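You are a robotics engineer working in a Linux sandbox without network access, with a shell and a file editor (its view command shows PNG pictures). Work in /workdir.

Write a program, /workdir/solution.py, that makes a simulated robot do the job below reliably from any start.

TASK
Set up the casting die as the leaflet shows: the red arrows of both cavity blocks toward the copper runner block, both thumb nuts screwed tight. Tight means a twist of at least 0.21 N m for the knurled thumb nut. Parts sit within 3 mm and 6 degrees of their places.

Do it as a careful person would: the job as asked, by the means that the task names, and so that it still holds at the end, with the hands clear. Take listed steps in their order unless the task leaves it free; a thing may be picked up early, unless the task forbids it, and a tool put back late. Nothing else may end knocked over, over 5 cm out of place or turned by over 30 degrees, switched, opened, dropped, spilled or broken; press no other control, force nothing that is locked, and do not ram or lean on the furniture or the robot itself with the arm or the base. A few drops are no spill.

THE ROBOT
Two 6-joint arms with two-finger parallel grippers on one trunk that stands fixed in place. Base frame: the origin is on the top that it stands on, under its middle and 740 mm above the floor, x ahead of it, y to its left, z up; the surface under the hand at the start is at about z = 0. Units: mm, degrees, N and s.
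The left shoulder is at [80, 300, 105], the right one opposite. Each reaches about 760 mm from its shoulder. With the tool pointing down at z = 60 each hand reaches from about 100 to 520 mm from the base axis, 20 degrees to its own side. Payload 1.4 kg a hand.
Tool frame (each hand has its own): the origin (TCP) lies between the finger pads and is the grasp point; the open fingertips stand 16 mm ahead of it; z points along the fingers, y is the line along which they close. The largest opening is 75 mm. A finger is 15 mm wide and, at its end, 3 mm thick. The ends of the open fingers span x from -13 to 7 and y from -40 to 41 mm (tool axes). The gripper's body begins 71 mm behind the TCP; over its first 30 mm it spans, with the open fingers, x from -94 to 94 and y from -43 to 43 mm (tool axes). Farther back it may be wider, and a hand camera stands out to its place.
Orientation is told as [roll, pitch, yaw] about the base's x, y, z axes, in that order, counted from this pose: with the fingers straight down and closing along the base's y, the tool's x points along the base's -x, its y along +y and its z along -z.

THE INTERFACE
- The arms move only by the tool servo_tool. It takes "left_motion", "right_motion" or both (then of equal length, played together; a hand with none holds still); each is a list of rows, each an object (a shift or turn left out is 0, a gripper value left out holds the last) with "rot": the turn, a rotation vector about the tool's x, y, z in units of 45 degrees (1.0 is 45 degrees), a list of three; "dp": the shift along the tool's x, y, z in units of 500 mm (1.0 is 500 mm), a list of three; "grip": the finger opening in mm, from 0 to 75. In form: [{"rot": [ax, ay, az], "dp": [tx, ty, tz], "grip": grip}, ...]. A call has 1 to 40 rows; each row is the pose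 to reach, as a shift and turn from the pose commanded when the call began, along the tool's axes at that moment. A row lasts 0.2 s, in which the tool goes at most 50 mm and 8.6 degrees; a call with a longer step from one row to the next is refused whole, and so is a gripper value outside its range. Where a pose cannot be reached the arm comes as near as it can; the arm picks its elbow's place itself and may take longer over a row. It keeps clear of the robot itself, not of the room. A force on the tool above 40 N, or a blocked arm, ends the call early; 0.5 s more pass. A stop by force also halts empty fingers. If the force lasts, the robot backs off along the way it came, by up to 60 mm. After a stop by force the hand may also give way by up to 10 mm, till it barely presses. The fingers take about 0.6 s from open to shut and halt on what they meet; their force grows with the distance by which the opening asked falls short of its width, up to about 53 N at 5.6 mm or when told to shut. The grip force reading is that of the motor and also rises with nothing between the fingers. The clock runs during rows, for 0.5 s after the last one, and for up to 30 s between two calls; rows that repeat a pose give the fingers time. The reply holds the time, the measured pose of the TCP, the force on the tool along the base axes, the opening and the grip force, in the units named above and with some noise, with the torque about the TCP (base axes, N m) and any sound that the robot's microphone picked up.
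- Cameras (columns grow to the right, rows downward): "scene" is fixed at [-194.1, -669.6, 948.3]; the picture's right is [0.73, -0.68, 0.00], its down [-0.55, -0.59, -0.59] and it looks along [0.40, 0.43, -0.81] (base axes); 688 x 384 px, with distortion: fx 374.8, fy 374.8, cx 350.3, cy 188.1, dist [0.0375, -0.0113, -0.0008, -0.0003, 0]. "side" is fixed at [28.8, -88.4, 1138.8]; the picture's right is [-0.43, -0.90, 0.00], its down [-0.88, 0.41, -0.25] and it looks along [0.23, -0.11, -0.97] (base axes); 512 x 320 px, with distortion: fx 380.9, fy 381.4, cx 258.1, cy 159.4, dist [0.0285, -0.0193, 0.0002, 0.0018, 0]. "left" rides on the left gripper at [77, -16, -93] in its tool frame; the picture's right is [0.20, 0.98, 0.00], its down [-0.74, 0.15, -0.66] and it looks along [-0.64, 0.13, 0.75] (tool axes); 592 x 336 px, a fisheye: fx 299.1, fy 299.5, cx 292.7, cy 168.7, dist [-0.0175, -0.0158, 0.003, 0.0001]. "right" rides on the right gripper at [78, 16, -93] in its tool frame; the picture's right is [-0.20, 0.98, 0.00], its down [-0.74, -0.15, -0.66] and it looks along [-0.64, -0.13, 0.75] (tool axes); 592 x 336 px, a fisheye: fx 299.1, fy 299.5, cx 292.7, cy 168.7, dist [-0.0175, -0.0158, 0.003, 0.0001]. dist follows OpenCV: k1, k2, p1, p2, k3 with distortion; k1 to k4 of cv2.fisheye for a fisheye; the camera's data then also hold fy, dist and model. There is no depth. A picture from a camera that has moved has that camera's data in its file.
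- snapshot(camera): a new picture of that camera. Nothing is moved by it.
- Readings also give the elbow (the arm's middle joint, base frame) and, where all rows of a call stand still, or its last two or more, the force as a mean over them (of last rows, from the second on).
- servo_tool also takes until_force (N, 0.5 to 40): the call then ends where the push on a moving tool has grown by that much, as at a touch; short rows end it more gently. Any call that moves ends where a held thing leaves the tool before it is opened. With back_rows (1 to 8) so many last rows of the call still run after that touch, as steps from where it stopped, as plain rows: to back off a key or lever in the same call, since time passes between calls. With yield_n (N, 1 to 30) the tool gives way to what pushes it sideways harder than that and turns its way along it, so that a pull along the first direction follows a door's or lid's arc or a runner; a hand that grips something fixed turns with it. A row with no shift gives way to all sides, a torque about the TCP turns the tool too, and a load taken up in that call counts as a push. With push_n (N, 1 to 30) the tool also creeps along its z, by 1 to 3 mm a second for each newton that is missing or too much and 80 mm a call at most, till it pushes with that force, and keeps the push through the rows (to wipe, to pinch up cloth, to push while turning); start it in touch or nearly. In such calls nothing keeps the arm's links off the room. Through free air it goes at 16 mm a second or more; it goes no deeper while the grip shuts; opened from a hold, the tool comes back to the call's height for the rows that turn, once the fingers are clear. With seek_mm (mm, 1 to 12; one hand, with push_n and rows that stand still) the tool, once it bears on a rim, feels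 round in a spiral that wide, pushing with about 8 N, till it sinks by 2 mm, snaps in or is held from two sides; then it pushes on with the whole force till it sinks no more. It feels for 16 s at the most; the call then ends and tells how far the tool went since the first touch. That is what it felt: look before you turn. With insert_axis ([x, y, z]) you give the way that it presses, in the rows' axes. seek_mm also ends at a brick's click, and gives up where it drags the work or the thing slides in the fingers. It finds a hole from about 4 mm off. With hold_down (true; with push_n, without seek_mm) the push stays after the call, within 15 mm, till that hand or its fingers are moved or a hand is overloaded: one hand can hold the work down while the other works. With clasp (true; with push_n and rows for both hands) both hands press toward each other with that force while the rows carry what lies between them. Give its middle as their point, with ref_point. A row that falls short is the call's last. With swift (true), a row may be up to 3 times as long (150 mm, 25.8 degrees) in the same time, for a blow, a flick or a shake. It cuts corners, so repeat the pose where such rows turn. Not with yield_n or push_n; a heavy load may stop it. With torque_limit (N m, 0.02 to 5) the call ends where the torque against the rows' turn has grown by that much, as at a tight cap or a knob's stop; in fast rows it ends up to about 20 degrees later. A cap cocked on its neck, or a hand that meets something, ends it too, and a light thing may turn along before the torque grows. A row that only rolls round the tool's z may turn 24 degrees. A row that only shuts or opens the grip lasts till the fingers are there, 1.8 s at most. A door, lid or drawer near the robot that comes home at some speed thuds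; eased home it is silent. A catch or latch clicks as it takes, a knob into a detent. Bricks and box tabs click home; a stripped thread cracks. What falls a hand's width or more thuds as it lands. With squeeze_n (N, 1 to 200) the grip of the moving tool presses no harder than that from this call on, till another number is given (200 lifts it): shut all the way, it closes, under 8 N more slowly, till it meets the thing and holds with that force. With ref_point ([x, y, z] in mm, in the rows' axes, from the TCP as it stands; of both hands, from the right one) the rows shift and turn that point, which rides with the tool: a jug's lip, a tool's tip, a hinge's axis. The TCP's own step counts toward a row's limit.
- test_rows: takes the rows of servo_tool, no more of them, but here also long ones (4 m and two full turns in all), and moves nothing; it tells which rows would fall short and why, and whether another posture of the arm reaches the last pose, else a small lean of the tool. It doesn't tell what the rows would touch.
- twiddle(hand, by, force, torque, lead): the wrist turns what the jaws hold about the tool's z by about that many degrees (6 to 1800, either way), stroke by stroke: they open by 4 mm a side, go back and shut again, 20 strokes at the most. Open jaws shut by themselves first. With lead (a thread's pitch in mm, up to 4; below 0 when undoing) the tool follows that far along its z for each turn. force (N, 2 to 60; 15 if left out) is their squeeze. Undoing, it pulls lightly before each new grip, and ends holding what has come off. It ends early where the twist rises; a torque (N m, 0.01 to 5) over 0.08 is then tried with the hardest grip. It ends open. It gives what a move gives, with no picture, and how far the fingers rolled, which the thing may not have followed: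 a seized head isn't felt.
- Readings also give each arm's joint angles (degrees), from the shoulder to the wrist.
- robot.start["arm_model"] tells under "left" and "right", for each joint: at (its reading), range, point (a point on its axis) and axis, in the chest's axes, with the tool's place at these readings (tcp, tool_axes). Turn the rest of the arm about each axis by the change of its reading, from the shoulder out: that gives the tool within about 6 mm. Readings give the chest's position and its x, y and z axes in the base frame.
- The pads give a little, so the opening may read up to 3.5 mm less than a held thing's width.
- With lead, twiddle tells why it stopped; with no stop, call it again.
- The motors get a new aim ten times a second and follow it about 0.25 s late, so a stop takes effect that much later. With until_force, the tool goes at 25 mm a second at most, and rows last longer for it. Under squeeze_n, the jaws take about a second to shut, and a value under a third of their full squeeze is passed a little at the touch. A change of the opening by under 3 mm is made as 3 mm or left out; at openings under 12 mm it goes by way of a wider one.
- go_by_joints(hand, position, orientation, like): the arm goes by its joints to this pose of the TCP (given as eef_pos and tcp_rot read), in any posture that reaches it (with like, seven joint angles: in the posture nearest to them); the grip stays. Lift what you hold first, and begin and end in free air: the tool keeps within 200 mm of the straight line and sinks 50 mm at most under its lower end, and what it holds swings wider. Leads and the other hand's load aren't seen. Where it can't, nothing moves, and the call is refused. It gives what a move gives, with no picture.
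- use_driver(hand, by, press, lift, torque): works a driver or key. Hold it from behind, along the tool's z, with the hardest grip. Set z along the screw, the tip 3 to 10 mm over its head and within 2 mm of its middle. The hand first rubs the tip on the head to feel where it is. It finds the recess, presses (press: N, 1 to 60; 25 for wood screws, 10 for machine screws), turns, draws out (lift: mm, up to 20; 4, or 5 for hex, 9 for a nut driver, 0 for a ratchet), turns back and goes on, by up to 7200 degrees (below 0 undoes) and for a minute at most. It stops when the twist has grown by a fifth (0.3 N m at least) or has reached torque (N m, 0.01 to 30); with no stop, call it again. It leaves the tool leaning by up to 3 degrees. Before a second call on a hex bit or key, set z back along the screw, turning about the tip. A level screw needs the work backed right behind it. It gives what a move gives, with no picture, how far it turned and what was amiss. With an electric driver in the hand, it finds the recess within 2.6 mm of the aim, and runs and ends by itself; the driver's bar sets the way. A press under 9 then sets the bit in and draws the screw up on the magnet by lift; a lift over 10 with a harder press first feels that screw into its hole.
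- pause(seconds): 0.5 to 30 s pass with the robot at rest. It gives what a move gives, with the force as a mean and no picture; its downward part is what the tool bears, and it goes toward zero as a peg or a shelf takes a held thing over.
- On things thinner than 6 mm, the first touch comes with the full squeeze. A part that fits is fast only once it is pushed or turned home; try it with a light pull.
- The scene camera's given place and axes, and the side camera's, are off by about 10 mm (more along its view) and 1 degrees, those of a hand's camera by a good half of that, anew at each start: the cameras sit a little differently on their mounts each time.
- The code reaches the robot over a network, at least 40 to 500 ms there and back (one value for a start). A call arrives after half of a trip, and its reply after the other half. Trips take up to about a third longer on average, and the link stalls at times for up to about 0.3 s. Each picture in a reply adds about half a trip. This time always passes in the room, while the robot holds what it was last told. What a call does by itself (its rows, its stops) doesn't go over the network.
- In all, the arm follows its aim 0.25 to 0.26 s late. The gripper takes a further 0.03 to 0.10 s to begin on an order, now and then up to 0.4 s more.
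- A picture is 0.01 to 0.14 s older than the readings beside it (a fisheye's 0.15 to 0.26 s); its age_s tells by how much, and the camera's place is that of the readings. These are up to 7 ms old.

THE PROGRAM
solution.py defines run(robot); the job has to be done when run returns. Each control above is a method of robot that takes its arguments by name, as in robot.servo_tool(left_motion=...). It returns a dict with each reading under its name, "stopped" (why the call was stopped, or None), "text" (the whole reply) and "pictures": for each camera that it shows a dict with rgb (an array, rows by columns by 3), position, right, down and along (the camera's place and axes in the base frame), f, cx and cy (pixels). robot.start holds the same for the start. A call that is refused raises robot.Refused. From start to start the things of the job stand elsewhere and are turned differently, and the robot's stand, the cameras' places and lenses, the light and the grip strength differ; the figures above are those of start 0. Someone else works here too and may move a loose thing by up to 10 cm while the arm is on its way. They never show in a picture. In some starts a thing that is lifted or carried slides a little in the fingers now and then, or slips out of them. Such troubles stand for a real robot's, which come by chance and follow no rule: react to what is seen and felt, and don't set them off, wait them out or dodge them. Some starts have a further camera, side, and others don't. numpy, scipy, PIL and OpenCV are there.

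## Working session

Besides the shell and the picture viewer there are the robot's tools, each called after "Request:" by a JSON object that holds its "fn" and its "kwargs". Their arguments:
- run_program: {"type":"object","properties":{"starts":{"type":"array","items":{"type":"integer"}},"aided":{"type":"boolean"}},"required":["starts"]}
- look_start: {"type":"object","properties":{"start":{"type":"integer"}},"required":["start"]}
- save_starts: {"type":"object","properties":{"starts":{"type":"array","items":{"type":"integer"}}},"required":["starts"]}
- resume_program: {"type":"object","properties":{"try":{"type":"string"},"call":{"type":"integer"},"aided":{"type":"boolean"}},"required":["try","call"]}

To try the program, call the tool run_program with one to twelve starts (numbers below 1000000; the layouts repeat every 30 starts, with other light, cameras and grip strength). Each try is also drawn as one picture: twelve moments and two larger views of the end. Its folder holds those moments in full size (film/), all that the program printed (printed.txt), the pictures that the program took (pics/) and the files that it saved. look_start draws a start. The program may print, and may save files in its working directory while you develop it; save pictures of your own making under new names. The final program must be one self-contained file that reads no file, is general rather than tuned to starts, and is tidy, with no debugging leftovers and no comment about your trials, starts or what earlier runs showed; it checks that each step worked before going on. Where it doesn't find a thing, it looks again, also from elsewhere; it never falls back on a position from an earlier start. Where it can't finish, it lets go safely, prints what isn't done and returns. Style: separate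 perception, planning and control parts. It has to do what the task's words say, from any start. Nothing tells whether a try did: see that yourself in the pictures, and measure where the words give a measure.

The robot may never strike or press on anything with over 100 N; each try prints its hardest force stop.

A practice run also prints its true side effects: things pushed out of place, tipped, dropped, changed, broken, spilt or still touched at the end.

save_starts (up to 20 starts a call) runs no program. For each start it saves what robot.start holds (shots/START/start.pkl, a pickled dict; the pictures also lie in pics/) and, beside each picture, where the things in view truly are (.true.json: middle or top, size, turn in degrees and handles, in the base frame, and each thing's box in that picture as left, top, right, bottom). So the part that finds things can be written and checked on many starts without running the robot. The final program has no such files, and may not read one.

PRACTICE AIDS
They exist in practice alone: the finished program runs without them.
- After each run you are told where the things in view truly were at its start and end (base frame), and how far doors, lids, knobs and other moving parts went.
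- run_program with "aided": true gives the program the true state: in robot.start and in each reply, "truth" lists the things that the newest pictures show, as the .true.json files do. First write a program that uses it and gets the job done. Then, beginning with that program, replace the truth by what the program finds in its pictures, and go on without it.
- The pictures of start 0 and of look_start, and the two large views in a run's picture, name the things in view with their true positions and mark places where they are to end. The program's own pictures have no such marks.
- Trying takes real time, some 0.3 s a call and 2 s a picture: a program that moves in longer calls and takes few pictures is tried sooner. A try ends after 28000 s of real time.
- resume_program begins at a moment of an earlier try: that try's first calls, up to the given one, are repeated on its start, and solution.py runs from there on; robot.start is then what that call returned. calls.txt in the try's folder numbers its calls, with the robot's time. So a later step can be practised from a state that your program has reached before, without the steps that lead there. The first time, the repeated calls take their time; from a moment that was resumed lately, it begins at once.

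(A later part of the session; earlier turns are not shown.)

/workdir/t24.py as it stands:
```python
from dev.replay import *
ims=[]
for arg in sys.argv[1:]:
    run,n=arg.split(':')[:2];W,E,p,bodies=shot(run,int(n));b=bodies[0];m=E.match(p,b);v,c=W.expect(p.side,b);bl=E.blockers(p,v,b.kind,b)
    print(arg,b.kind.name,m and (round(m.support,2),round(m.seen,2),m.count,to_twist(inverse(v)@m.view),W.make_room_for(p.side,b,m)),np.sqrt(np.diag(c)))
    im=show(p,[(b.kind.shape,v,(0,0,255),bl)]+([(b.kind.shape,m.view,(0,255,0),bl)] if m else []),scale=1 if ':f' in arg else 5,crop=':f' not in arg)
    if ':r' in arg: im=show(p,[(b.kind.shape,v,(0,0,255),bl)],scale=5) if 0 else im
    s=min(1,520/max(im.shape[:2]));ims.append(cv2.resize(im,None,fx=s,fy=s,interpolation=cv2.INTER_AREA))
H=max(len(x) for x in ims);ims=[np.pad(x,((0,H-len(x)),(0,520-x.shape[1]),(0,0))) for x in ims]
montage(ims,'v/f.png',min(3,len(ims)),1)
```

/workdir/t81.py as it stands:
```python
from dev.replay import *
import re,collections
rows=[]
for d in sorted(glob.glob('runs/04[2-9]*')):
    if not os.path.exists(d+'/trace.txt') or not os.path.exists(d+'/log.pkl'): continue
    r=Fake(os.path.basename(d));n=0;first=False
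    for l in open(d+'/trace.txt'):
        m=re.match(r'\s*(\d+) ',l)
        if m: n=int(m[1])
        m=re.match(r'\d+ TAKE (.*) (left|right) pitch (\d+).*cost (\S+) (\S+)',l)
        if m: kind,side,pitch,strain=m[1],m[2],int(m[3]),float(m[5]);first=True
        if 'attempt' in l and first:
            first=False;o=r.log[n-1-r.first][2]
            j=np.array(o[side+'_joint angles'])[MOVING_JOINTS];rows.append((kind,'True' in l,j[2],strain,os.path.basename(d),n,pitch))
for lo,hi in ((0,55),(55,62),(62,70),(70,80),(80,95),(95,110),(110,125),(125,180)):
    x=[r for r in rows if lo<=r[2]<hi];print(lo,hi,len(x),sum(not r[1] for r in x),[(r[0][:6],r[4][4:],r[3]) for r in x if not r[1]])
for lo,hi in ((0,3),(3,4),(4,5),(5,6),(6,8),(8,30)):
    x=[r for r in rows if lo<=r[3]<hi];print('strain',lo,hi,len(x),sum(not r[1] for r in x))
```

```bash
cd /workdir && sed -i 's/o=r.log\[n-1-r.first\]\[2\]/o=next(x[2] for x in r.log[n-1-r.first::-1] if not isinstance(x[2],str) and "left_joint angles" in x[2])/' t81.py && python3 t81.py | cut -c1-420; python3 t24.py 047_start127:1900 047_start127:1908 047_start127:1911 047_start127:1923 047_start127:2001 047_start127:2019 | cut -c1-50
```

```text
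0 55 1 0 []
55 62 1 0 []
62 70 22 7 [('cavity', 'start82', 7.3), ('copper', 'start70', 5.1), ('copper', 'start100', 5.1), ('cavity', 'start112', 7.3), ('cover ', 'start119', 6.1), ('copper', 'start130', 5.6), ('cavity', 'start142', 7.3)]
70 80 49 2 [('cover ', 'start69', 5.7), ('cavity', 'start75', 7.3)]
80 95 89 1 [('guide ', 'start92', 3.4)]
95 110 183 4 [('sprue ', 'start63', 5.6), ('clamp ', 'start109', 4.9), ('sprue ', 'start92', 6.3), ('sprue ', 'start123', 5.7)]
110 125 251 14 [('slot c', 'start76', 9.6), ('slot c', 'start82', 6.9), ('slot c', 'start62', 7.6), ('slot c', 'start74', 6.5), ('slot c', 'start75', 7.0), ('clamp ', 'start75', 3.7), ('slot c', 'start80', 7.1), ('guide ', 'start112', 4.7), ('copper', 'start124', 3.6), ('pourin', 'start92', 3.1), ('thick ', 'start92', 4.8), ('guide ', 'start125', 2.4), ('copper', 'start130', 2.8), ('cavity', 'start134', 5.0)]
125 180 66 1 [('thick ', 'start127', 6.4)]
strain 0 3 142 2
strain 3 4 101 4
strain 4 5 127 3
strain 5 6 131 7
strain 6 8 144 12
strain 8 30 17 1
047_start127:1900 thick washer (np.float64(0.52), 
047_start127:1908 thick washer (np.float64(0.61), 
047_start127:1911 thick washer (np.float64(0.64), 
047_start127:1923 thick washer (np.float64(0.45), 
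047_start127:2001 thick washer (np.float64(0.7), 0
047_start127:2019 thick washer (np.float64(0.65), 
```

View /workdir/v/f.png

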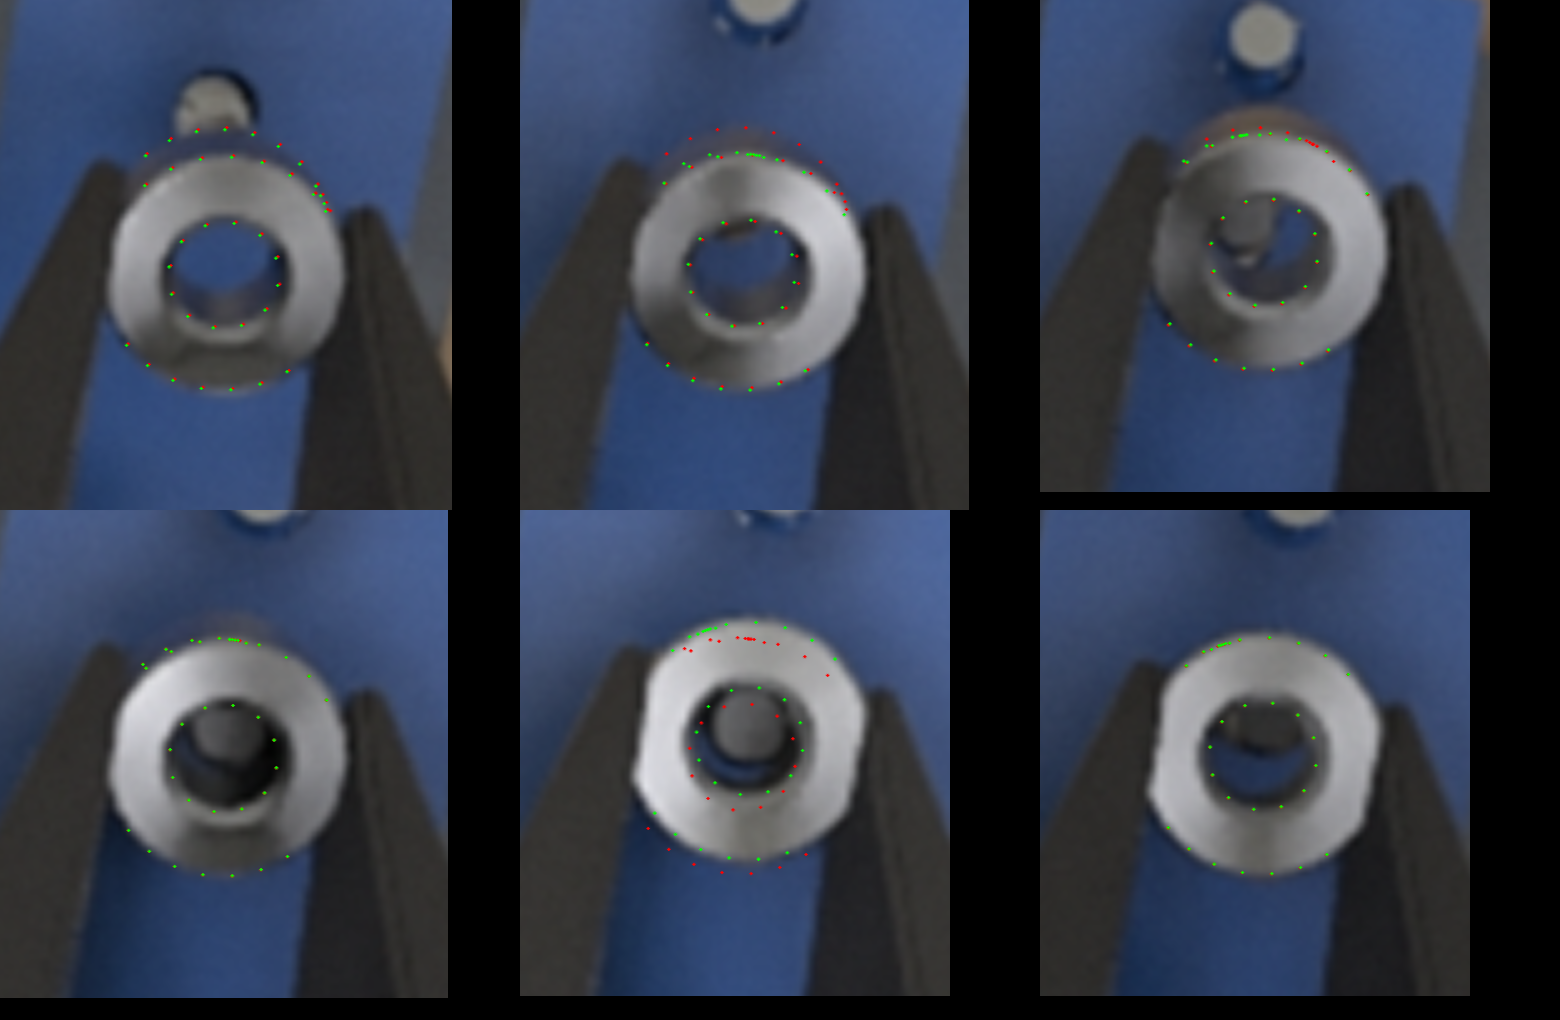

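```bash
cd /workdir && for s in 138 122 130; do grep -B3 -A2 "isn't where\|would meet" runs/047_start$s/trace.txt | cut -c1-125; echo; done
```

```text
  393 look 5 / 5 0.89/0.70  [-0.2 -0.2 0.0 0.0 -0.1 -0.2] gap 59.8 w 0.0
457 TAKE cavity block right pitch 20 tilt 0  cost 9.9 5.7 seat [174.9 168.7 -0.0]
  464 look 0 / 1 0.03/1.00 MISS  gap 69.8 w 0.0
464 TROUBLE the cavity block isn't where it was
  484 READ 3 False [('cavity block', '[123.1 106.8 10.0]', 0)]
575 TAKE cavity block right pitch 0 tilt 0  cost 8.4 5.6 seat [123.1 106.8 0.0]
--
  2604 look 2 / 2 0.68/1.00   gap 40.1 w 0.0
  2607 look 2 / 2 0.59/1.00   gap 40.1 w 0.0
  2610 look 2 / 2 0.63/1.00   gap 40.1 w 0.0
2612 TROUBLE the right arm would meet the robot itself
  2616 SHORT row 6: the arm would meet the robot's body; short by 3.0 mm and 2.0 degrees
  2624 look 6 / 6 0.55/0.59   gap 17.3 w 0.2
  2632 look 6 / 6 0.54/1.00   gap 27.4 w 0.0

  1386 look 9 / 9 0.64/0.93  [0.9 0.2 0.1 -0.1 0.0 -179.9] gap 24.6 w 0.0
1421 TAKE slot core right pitch 0 tilt 0  cost 10.6 7.8 seat [273.5 48.7 0.2]
  1423 look 5 / 6 0.01/1.00 MISS  gap 57.6 w 0.0
1423 TROUBLE the slot core isn't where it was
  1430 READ 3 False [('slot core', '[211.5 21.8 9.5]', 0)]
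1563 TAKE slot core right pitch 0 tilt 0  cost 9.5 7.1 seat [211.5 21.8 0.0]

  1270 look 5 / 5 0.73/0.89  [0.4 0.3 -0.0 -0.0 0.2 -0.1] gap 59.8 w 0.0
1400 TAKE slot core right pitch 20 tilt 0  cost 10.8 7.5 seat [378.6 -302.3 0.1]
  1402 look 3 / 4 0.38/1.00 MISS  gap 35.7 w 0.0
1402 TROUBLE the slot core isn't where it was
  1408 READ 3 False [('slot core', '[378.2 -302.0 9.5]', 0)]
1420 TAKE slot core right pitch 20 tilt 0  cost 10.4 7.1 seat [378.2 -302.0 0.0]
--
  1460 look 6 / 7 0.51/0.78  [0.4 0.1 0.0 0.0 -0.1 180.0] gap 24.5 w 0.0
1537 TAKE slot core left pitch 37 tilt 0  cost 18.2 8.1 seat [-2.6 224.0 0.0]
  1559 look 0 / 1 0.01/1.00 MISS  gap 57.8 w 0.0
1559 TROUBLE the slot core isn't where it was
  1577 READ 2 False [('slot core', '[-59.5 282.0 9.5]', 0)]
1650 TAKE slot core left pitch 30 tilt 0  cost 11.8 8.2 seat [-59.5 282.0 0.0]
--
  attempt True [-3.5 0.0]
  1903 look 9 / 9 0.74/0.85  [-0.3 0.3 -0.1 -0.0 0.1 0.1] gap 59.5 w 0.0
1954 TAKE cover block right pitch 30 tilt 0  cost 14.5 4.8 seat [3.5 -112.7 0.1]
  1962 SHORT row 27: the arm would meet the robot's body; short by 4.0 mm and 2.0 degrees
1962 TROUBLE the right arm fell short of a pose
1962 TAKE cover block right pitch 20 tilt 0  cost 15.4 4.6 seat [3.5 -112.7 0.1]
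```

```bash
cd /workdir && cat src/66_screwing.py src/39_bench.py
```

```text
# ======================================================================================
# Control: screwing a nut down
# ======================================================================================

THREAD_PITCH = 1.25
ROLL_STEP = 7.0
ROUND_NUT = NUT.size[0] + 14        # the opening in which the fingers come and go
LIGHT_SQUEEZE, HARD_SQUEEZE = 11, 46
TIGHT, SURELY_TIGHT = 0.21, 0.32    # N m


class Screwing:
    """Turns a nut that is on its stud, stroke by stroke.

    The pads slip round the nut at about 0.01 N m for each newton of squeeze, so they act as a clutch.
    """

    def __init__(self, hand, seat):
        self.hand, self.arm, self.world, self.seat, self.nut = hand, hand.arm, hand.world, seat, seat.body
        self.twist = 0.0

    @property
    def frame(self):
        return self.world.pose(self.nut.parent) @ self.seat.pose

    @property
    def height(self):
        return (inverse(self.frame) @ self.world.pose(self.nut))[2, 3]

    def tool_for(self, yaw, lift=0.0):
        return self.frame @ shift(z=self.height + lift - 2) @ grasp_of(NUT, yaw, 0)

    def sweep(self):
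        """The yaws and postures of the longest clockwise stroke round the nut."""
        side, space = self.hand.side, Space(self.world, self.hand.bench, self.hand.side, self.nut)
        ahead = self.arm.chain.bearing(self.frame[:3, 3]) - yaw_of(self.frame)
        runs = [[]]
        for yaw in ahead + np.arange(128, -129, -ROLL_STEP):
            joints = self.world.solve(side, self.tool_for(yaw), runs[-1][-1][1] if runs[-1] else None, margin=5)
            if joints is not None and space.room(joints, ROUND_NUT)[0] > 3 and self.arm.hampering(joints) < np.inf:
                runs[-1].append((yaw, joints))
            else:
                runs.append([])
        longest = max(runs, key=len)
        if len(longest) < 5:
            raise Trouble(f"the {side} hand has no room to turn the nut")
        return [yaw for yaw, _ in longest], [joints for _, joints in longest]

    @property
    def at_nut(self):
        return length((self.world.pose(self.hand.side) - self.tool_for(0))[:3, 3]) < 12

    def look(self):
        self.world.shake(self.nut, np.array([0, 0, 1.0, 0, 0, 0]))
        self.hand.look(self.nut)

    def reach(self):
        """Brings the open fingers round the nut."""
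        self.hand.open_to(ROUND_NUT)
        yaws, _ = self.sweep()
        yaw = yaws[len(yaws) // 2]
        self.hand.fly(self.hand.posture_for(self.tool_for(yaw, 36), near=False), ROUND_NUT)
        self.look()
        self.hand.settle(self.tool_for(yaw, 22))
        self.look()
        self.hand.settle(self.tool_for(yaw))

    def leave(self):
        if self.at_nut:
            self.hand.ease(shift(z=36) @ self.world.pose(self.hand.side), stride=4, fading=2)

    def wind_back(self):
        """Turns the open hand to the start of a stroke; returns the stroke's postures."""
        _, postures = self.sweep()
        nearest = np.abs(np.array(postures) - self.arm.goal).max(axis=1).argmin()
        self.hand.check(self.arm.travel(postures[nearest::-1], stride=6.1 * ROLL_STEP))
        self.hand.settle()
        self.look()
        return postures

    def turn(self, postures):
        """Turns through these postures; returns the twist that is felt at the end, or None if the pads let go."""
        finished = self.arm.travel(postures[1:], push=DOWN, stride=6.1 * ROLL_STEP)
        self.hand.sync()
        if not finished:
            return None
        lag = self.arm.goal - self.arm.joints + self.arm.give(self.arm.goal, DOWN)
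        by_lag = STIFFNESS * lag @ (postures[-1] - postures[-2]) / ROLL_STEP
        return (by_lag + self.arm.torque[2] - JOINT_FRICTION_TORQUE) / 2

    def let_go(self):
        self.hand.check(self.arm.grip(NUT.size[0] + 11))

    def stroke(self):
        """One light stroke; returns how far that takes a free nut down."""
        postures = self.wind_back()
        self.hand.check(self.arm.grip(0, LIGHT_SQUEEZE))
        self.turn(postures)
        self.let_go()
        return (len(postures) - 1) * ROLL_STEP / 360 * THREAD_PITCH

    def run_down(self):
        """Runs the nut down to just above its washer."""
        spare = self.height + 6
        while self.height > 2.1:
            spare -= self.stroke()
            if spare < 0:
                raise Trouble("the nut doesn't run down")

    def snug(self):
        self.look()
        left = self.height + 0.6
        while left > 0:
            left -= self.stroke()

    def tighten(self):
        """Turns with a hard grip till a firm twist is felt twice."""
        felt = []
        for squeeze in (HARD_SQUEEZE,) * 3 + (FULL_SQUEEZE,) * 3:
            postures = self.wind_back()
            self.hand.check(self.arm.grip(0, squeeze))
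            for first in range(0, len(postures) - 3, 3):
                twist = self.turn(postures[first:first + 4])
                if twist is None:
                    break
                felt.append(twist)
                self.twist = sorted([0.0] + felt[-4:])[-2]
                if self.twist > SURELY_TIGHT:
                    break
            self.let_go()
            if self.twist > SURELY_TIGHT:
                return
        if self.twist < TIGHT:
            raise Trouble("the nut doesn't get tight")
class Bench:
    """A map of where the bench's wood shows, and of where something stands that is not followed."""

    CELL = 10.0

    def __init__(self):
        self.xs, self.ys = np.arange(-250, 850, self.CELL), np.arange(-1100, 1100, self.CELL)
        self.cells = np.stack(np.meshgrid(self.xs, self.ys, [0.0], indexing="ij"), axis=-1)[:, :, 0]
        self.wood = np.zeros(self.cells.shape[:2], bool)
        self.other, self.top = np.zeros_like(self.wood), np.zeros_like(self.wood)
        self.heights = np.zeros(self.wood.shape)
        self.ahead, self.right, self.left = 450.0, -420.0, 420.0

    def forget(self):
        self.wood[:] = self.other[:] = False

    def take(self, picture, eyes):
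        camera = inverse(eyes.world.camera(picture.side)[0])
        covered = cv2.dilate((picture.blind | eyes.covered(picture, eyes.world.bodies)).astype(np.uint8), np.ones((3, 3))) > 0
        wood = cv2.medianBlur(picture.colours(picture.grey)["wood"].astype(np.uint8), 5) > 0
        points = apply(camera, self.cells)
        pixels = picture.project(points)
        seen = (np.linalg.norm(points, axis=2) < 620) & ~picture.lookup(covered, pixels)
        self.wood |= seen & picture.lookup(wood, pixels)
        self.other |= seen & ~picture.lookup(wood, pixels)
        self.top = cv2.morphologyEx(self.wood.astype(np.uint8), cv2.MORPH_OPEN, np.ones((3, 3))) > 0
        if self.top.any():
            x, y, _ = self.cells[self.top].T
            self.ahead = max(np.percentile(x, 99.5), 450)
            self.right, self.left = min(np.percentile(y, 0.3), -420), max(np.percentile(y, 99.7), 420)

    def find_clutter(self, world):
        """Gives what is neither wood nor followed a height; the wider it is, the higher it may be.

        Its front may lean back, but its sides are taken to be upright.
        """
        clutter = self.other & ~self.wood
        for foot, reach in [(chain.foot, (60, 125)) for chain in world.chains.values()] + [(np.zeros(3), (70, 70))]:
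            clutter &= np.any(np.abs(self.cells - foot)[..., :2] > reach, axis=2)
        clutter[self.xs < 100] = False
        clutter = cv2.morphologyEx(clutter.astype(np.uint8), cv2.MORPH_OPEN, np.ones((2, 2)))
        clutter = cv2.morphologyEx(clutter, cv2.MORPH_CLOSE, np.ones((4, 4))) * (clutter | ~self.top)
        depth = cv2.distanceTransform(clutter, cv2.DIST_L2, 3) * self.CELL
        depth = np.where(self.cells[..., 0] > 400, cv2.dilate(depth, np.ones((1, 25))), depth)
        self.heights = np.where(clutter, np.minimum(10 + 2.2 * depth, 330), 0)

    def index(self, points):
        return tuple(np.round((points[..., axis] - values[0]) / self.CELL).astype(int).clip(0, len(values) - 1)
                     for axis, values in enumerate((self.xs, self.ys)))

    def room(self, points):
        """How far points are from the walls behind and beside the bench, and from unknown things on it."""
        heights = self.heights[self.index(points)]
        over = np.where(heights > 0, points[:, 2] - heights, np.inf)
        return min(over.min(), self.ahead - points[:, 0].max() + 10, points[:, 1].min() - self.right + 10,
                   self.left - points[:, 1].max() + 10)

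    def bare(self, radius):
        """The places round which the wood shows for so far."""
        wood = cv2.morphologyEx(self.wood.astype(np.uint8), cv2.MORPH_CLOSE, np.ones((2, 2)))
        return self.cells[cv2.distanceTransform(wood, cv2.DIST_L2, 3) * self.CELL > radius]
```

```bash
cd /workdir && sed -n 1,150p src/22_shapes.py; cat src/30_picture.py | sed -n 55,97p; cat ed.py
```

```text
# ======================================================================================
# Models: the parts and the hand
# ======================================================================================


class Shape:
    """Edges to match in pictures, and convex solids that hide edges and stand in the way."""

    def __init__(self):
        self.points, self.tangents = np.zeros((0, 3)), np.zeros((0, 3))
        self.flanks = np.zeros((0, 5))
        self.solids, self.pieces = [], []
        self.corners = np.zeros((0, 3))

    def line(self, start, end, spacing=2.5):
        start, end = np.array(start, float), np.array(end, float)
        count = max(2, round(length(end - start) / spacing))
        points = start + np.outer((np.arange(count) + 0.5) / count, end - start)
        self.points = np.vstack([self.points, points])
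        self.tangents = np.vstack([self.tangents, np.tile((end - start) / length(end - start), (count, 1))])

    def loop(self, corners, spacing=2.5):
        for start, end in zip(corners, corners[1:] + corners[:1]):
            self.line(start, end, spacing)

    def rectangle(self, x0, x1, half_width, z, spacing=2.5):
        self.loop([(x0, -half_width, z), (x1, -half_width, z), (x1, half_width, z), (x0, half_width, z)], spacing)

    def circle(self, radius, z, x=0.0, y=0.0):
        angles = np.linspace(0, 2 * np.pi, max(12, round(radius * 2.5)), endpoint=False)
        cos, sin, zero = np.cos(angles), np.sin(angles), np.zeros(len(angles))
        self.points = np.vstack([self.points, np.column_stack([x + radius * cos, y + radius * sin, zero + z])])
        self.tangents = np.vstack([self.tangents, np.column_stack([-sin, cos, zero])])

    def solid(self, corners):
        self.solids.append(np.unique(ConvexHull(corners).equations.round(5), axis=0))
        self.pieces.append(np.array(corners, float))
        self.corners = np.vstack([self.corners, corners])

    def box(self, x0, x1, y0, y1, z0, z1):
        self.solid(list(itertools.product((x0, x1), (y0, y1), (z0, z1))))

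    def block(self, half_length, half_width, height, spacing=2.5):
        """The twelve edges of a block."""
        self.rectangle(-half_length, half_length, half_width, height, spacing)
        self.rectangle(-half_length, half_length, half_width, 0, spacing * 1.5)
        for x, y in itertools.product((-half_length, half_length), (-half_width, half_width)):
            self.line((x, y, 0), (x, y, height), spacing)

    def frame(self, half_length, half_width, slot_length, slot_width, z0, z1):
        """The four solid walls round a slot."""
        for side in (1, -1):
            self.box(side * slot_length, side * half_length, -half_width, half_width, z0, z1)
            self.box(-half_length, half_length, side * slot_width, side * half_width, z0, z1)

    def drum(self, radius, z0, z1, x=0.0, y=0.0, top_radius=None):
        """A solid of revolution, whose outline in a picture depends on where it is seen from."""
        top_radius = top_radius or radius
        count = max(2, round((z1 - z0) / 3))
        for share in (np.arange(count) + 0.5) / count:
            flank = (x, y, z0 + (z1 - z0) * share, radius + (top_radius - radius) * share,
                     (top_radius - radius) / (z1 - z0))
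            self.flanks = np.vstack([self.flanks, flank])
        self.solid([(*(r * heading(angle) + (x, y)), z)
                    for angle in range(0, 360, 24) for r, z in ((radius, z0), (top_radius, z1))])

    def edges(self, eye):
        """Points and directions of the edges and outlines that are in sight from `eye`."""
        x, y, z, radius, slope = self.flanks.T
        toward = np.arctan2(eye[1] - y, eye[0] - x)
        aside = np.arccos(np.clip((radius + slope * (eye[2] - z)) / np.hypot(eye[0] - x, eye[1] - y), -1, 1))
        points, tangents = [self.points], [self.tangents]
        for angle in (toward + aside, toward - aside):
            cos, sin = np.cos(angle), np.sin(angle)
            points.append(np.column_stack([x + radius * cos, y + radius * sin, z]))
            tangents.append(np.column_stack([slope * cos, slope * sin, np.ones(len(z))]))
        points, tangents = np.vstack(points), np.vstack(tangents)
        seen = ~self.hides(points, eye)
        return points[seen], tangents[seen]

    def hides(self, points, eye, grown=-0.15):
        hidden = np.zeros(len(points), bool)
        for planes in self.solids:
            outside = points @ planes[:, :3].T + planes[:, 3] - grown
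            rate = (eye - points) @ planes[:, :3].T
            crossing = -outside / np.where(np.abs(rate) < 1e-9, 1e-9, rate)
            enters = np.where(rate < 0, crossing, 0).max(axis=1).clip(0)
            leaves = np.where(rate >= 0, crossing, 1).min(axis=1).clip(None, 1)
            hidden |= enters < leaves
        return hidden

    def distance(self, points):
        """A lower bound of each point's distance from the solids; below 0 inside."""
        return np.min([(points @ planes[:, :3].T + planes[:, 3]).max(axis=1) for planes in self.solids], axis=0)

    @cached_property
    def probes(self):
        """Points spread over the solids' surfaces."""
        points = [self.corners]
        for corners in self.pieces:
            for a, b in {tuple(sorted(pair)) for face in ConvexHull(corners).simplices
                         for pair in itertools.combinations(face, 2)}:
                points.append(np.linspace(corners[a], corners[b], 2 + int(length(corners[a] - corners[b]) / 9)))
        points = np.vstack(points)
        return points[np.unique(np.round(points / 5), axis=0, return_index=True)[1]]

    @cached_property
    def bounds(self):
        return self.corners.min(axis=0), self.corners.max(axis=0)

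    def nearest(self, points, limit):
        """The least distance of these points from the solids, or `limit` if that is less."""
        near = points[np.all((points > self.bounds[0] - limit) & (points < self.bounds[1] + limit), axis=1)]
        return min(limit, self.distance(near).min()) if len(near) else limit


STUD_X, STUD_TOP, PILLAR_X = 97.0, 90.0, 120.0
STAND_HOLES, STAND_FLOOR = (-85.0, -35.0, 35.0, 85.0), 4.0


def bolster_shape():
    shape = Shape()
    shape.block(135, 45, 22, spacing=5)
    shape.rectangle(-84.85, 84.85, 25.4, 22, spacing=4)
    shape.rectangle(-14.45, 14.45, 25.4, 10, spacing=5)
    shape.frame(135, 45, 84.85, 25.4, 0, 22)
    shape.box(-135, 135, -45, 45, 0, 10)
    for side in (1, -1):
        shape.rectangle(side * 14.45, side * 84.85, 25.4, 16, spacing=5)
        shape.box(side * 14.45, side * 84.85, -45, 45, 0, 16)
        shape.circle(5.3, 22, x=side * PILLAR_X)
        shape.drum(3.9, 22, STUD_TOP - 1, x=side * STUD_X)
    return shape


def stand_shape():
    shape = Shape()
    shape.block(110, 26, 22, spacing=5)
    shape.box(-110, 110, -26, 26, 0, 22)
    return shape


def plate_shape():
    shape = Shape()
    shape.block(132, 26, 12, spacing=5)
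    shape.box(-132, 132, -26, 26, 0, 12)
    shape.circle(8.2, 12)
    for side in (1, -1):
        shape.circle(5.3, 12, x=side * PILLAR_X)
        shape.circle(4.8, 12, x=side * STUD_X)
        mask = np.zeros_like(self.rim)
        for corners in shape.pieces:
            points = apply(view, corners)
            rays = points[:, :2] / np.maximum(points[:, 2:], 5)
            outline = points[ConvexHull(rays).vertices]
            shares = np.linspace(0, 1, 8, endpoint=False)[None, :, None]
            outline = outline[:, None] * (1 - shares) + np.roll(outline, -1, axis=0)[:, None] * shares
            cv2.fillPoly(mask, [np.round(self.project(outline.reshape(-1, 3)) * 8).astype(np.int32)], 1, shift=3)
        return mask

    def colours(self, grey):
        """Masks of the colours, told against the bench's wood; `grey` marks pixels known to be grey."""
        red, green, blue = np.moveaxis(np.log(cv2.GaussianBlur(self.rgb, (0, 0), 0.8) + 6), -1, 0)
        warmth, tint = red - blue, green - (red + blue) / 2
        neutral = np.median(warmth[grey])
        wood = ~self.blind & (np.abs(warmth - neutral - 0.35) < 0.17) & (green > 4.3)
        if wood.sum() < 500:
            wood = ~self.blind
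        warmth, tint, light = (channel - np.median(channel[wood]) for channel in (warmth, tint, green))
        cool, warm = warmth < -0.15, warmth > 0.22
        grey = cool & (warmth > -0.8)
        masks = {
            "wood": ~cool & ~warm & (np.abs(tint) < 0.04) & (light > -0.9) & (light < 0.45),
            "blue": warmth < -0.8,
            "grey": grey,
            "pale": grey & (light > -0.55),
            "dark": (cool | (light < -1.0)) & ~warm & (light < -0.3) & (warmth > -0.95),
            "brown": ~cool & (tint < -0.04) & (light < -0.3) & (warmth < 0.45),
            "copper": warm & (tint < 0.1 * warmth),
            "brass": warm & (tint > 0.1 * warmth),
            "red": (tint < -0.12) & (warmth > 0),
        }
        glint = (self.rgb[..., 0] > 225) & (light > 0.3)
        for metal in ("brass", "copper"):
            masks[metal] = grown_into(masks[metal], glint | (~cool & (tint > 0.04) & (metal == "brass")))
        return {name: mask & ~self.blind for name, mask in masks.items()}


def grown_into(mask, more):
    """The mask with those patches of `more` that touch it."""
    _, labels = cv2.connectedComponents(cv2.dilate((mask | more).astype(np.uint8), np.ones((3, 3))))
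    return np.isin(labels, np.unique(labels[mask])) & (cv2.morphologyEx(
        (mask | more).astype(np.uint8), cv2.MORPH_CLOSE, np.ones((3, 3))) > 0)
import os;os.chdir('/workdir')
import glob
def F(k): return glob.glob(f'src/{k}*')[0] if not os.path.exists(k) else k
def sub(f,a,b):
    f=F(f);s=open(f).read();assert a in s,(f,a);open(f,'w').write(s.replace(a,b))
def between(f,a,b,new):
    f=F(f);s=open(f).read();i=s.index(a);j=s.index(b,i+1) if b else len(s);open(f,'w').write(s[:i]+new+s[j:])
```

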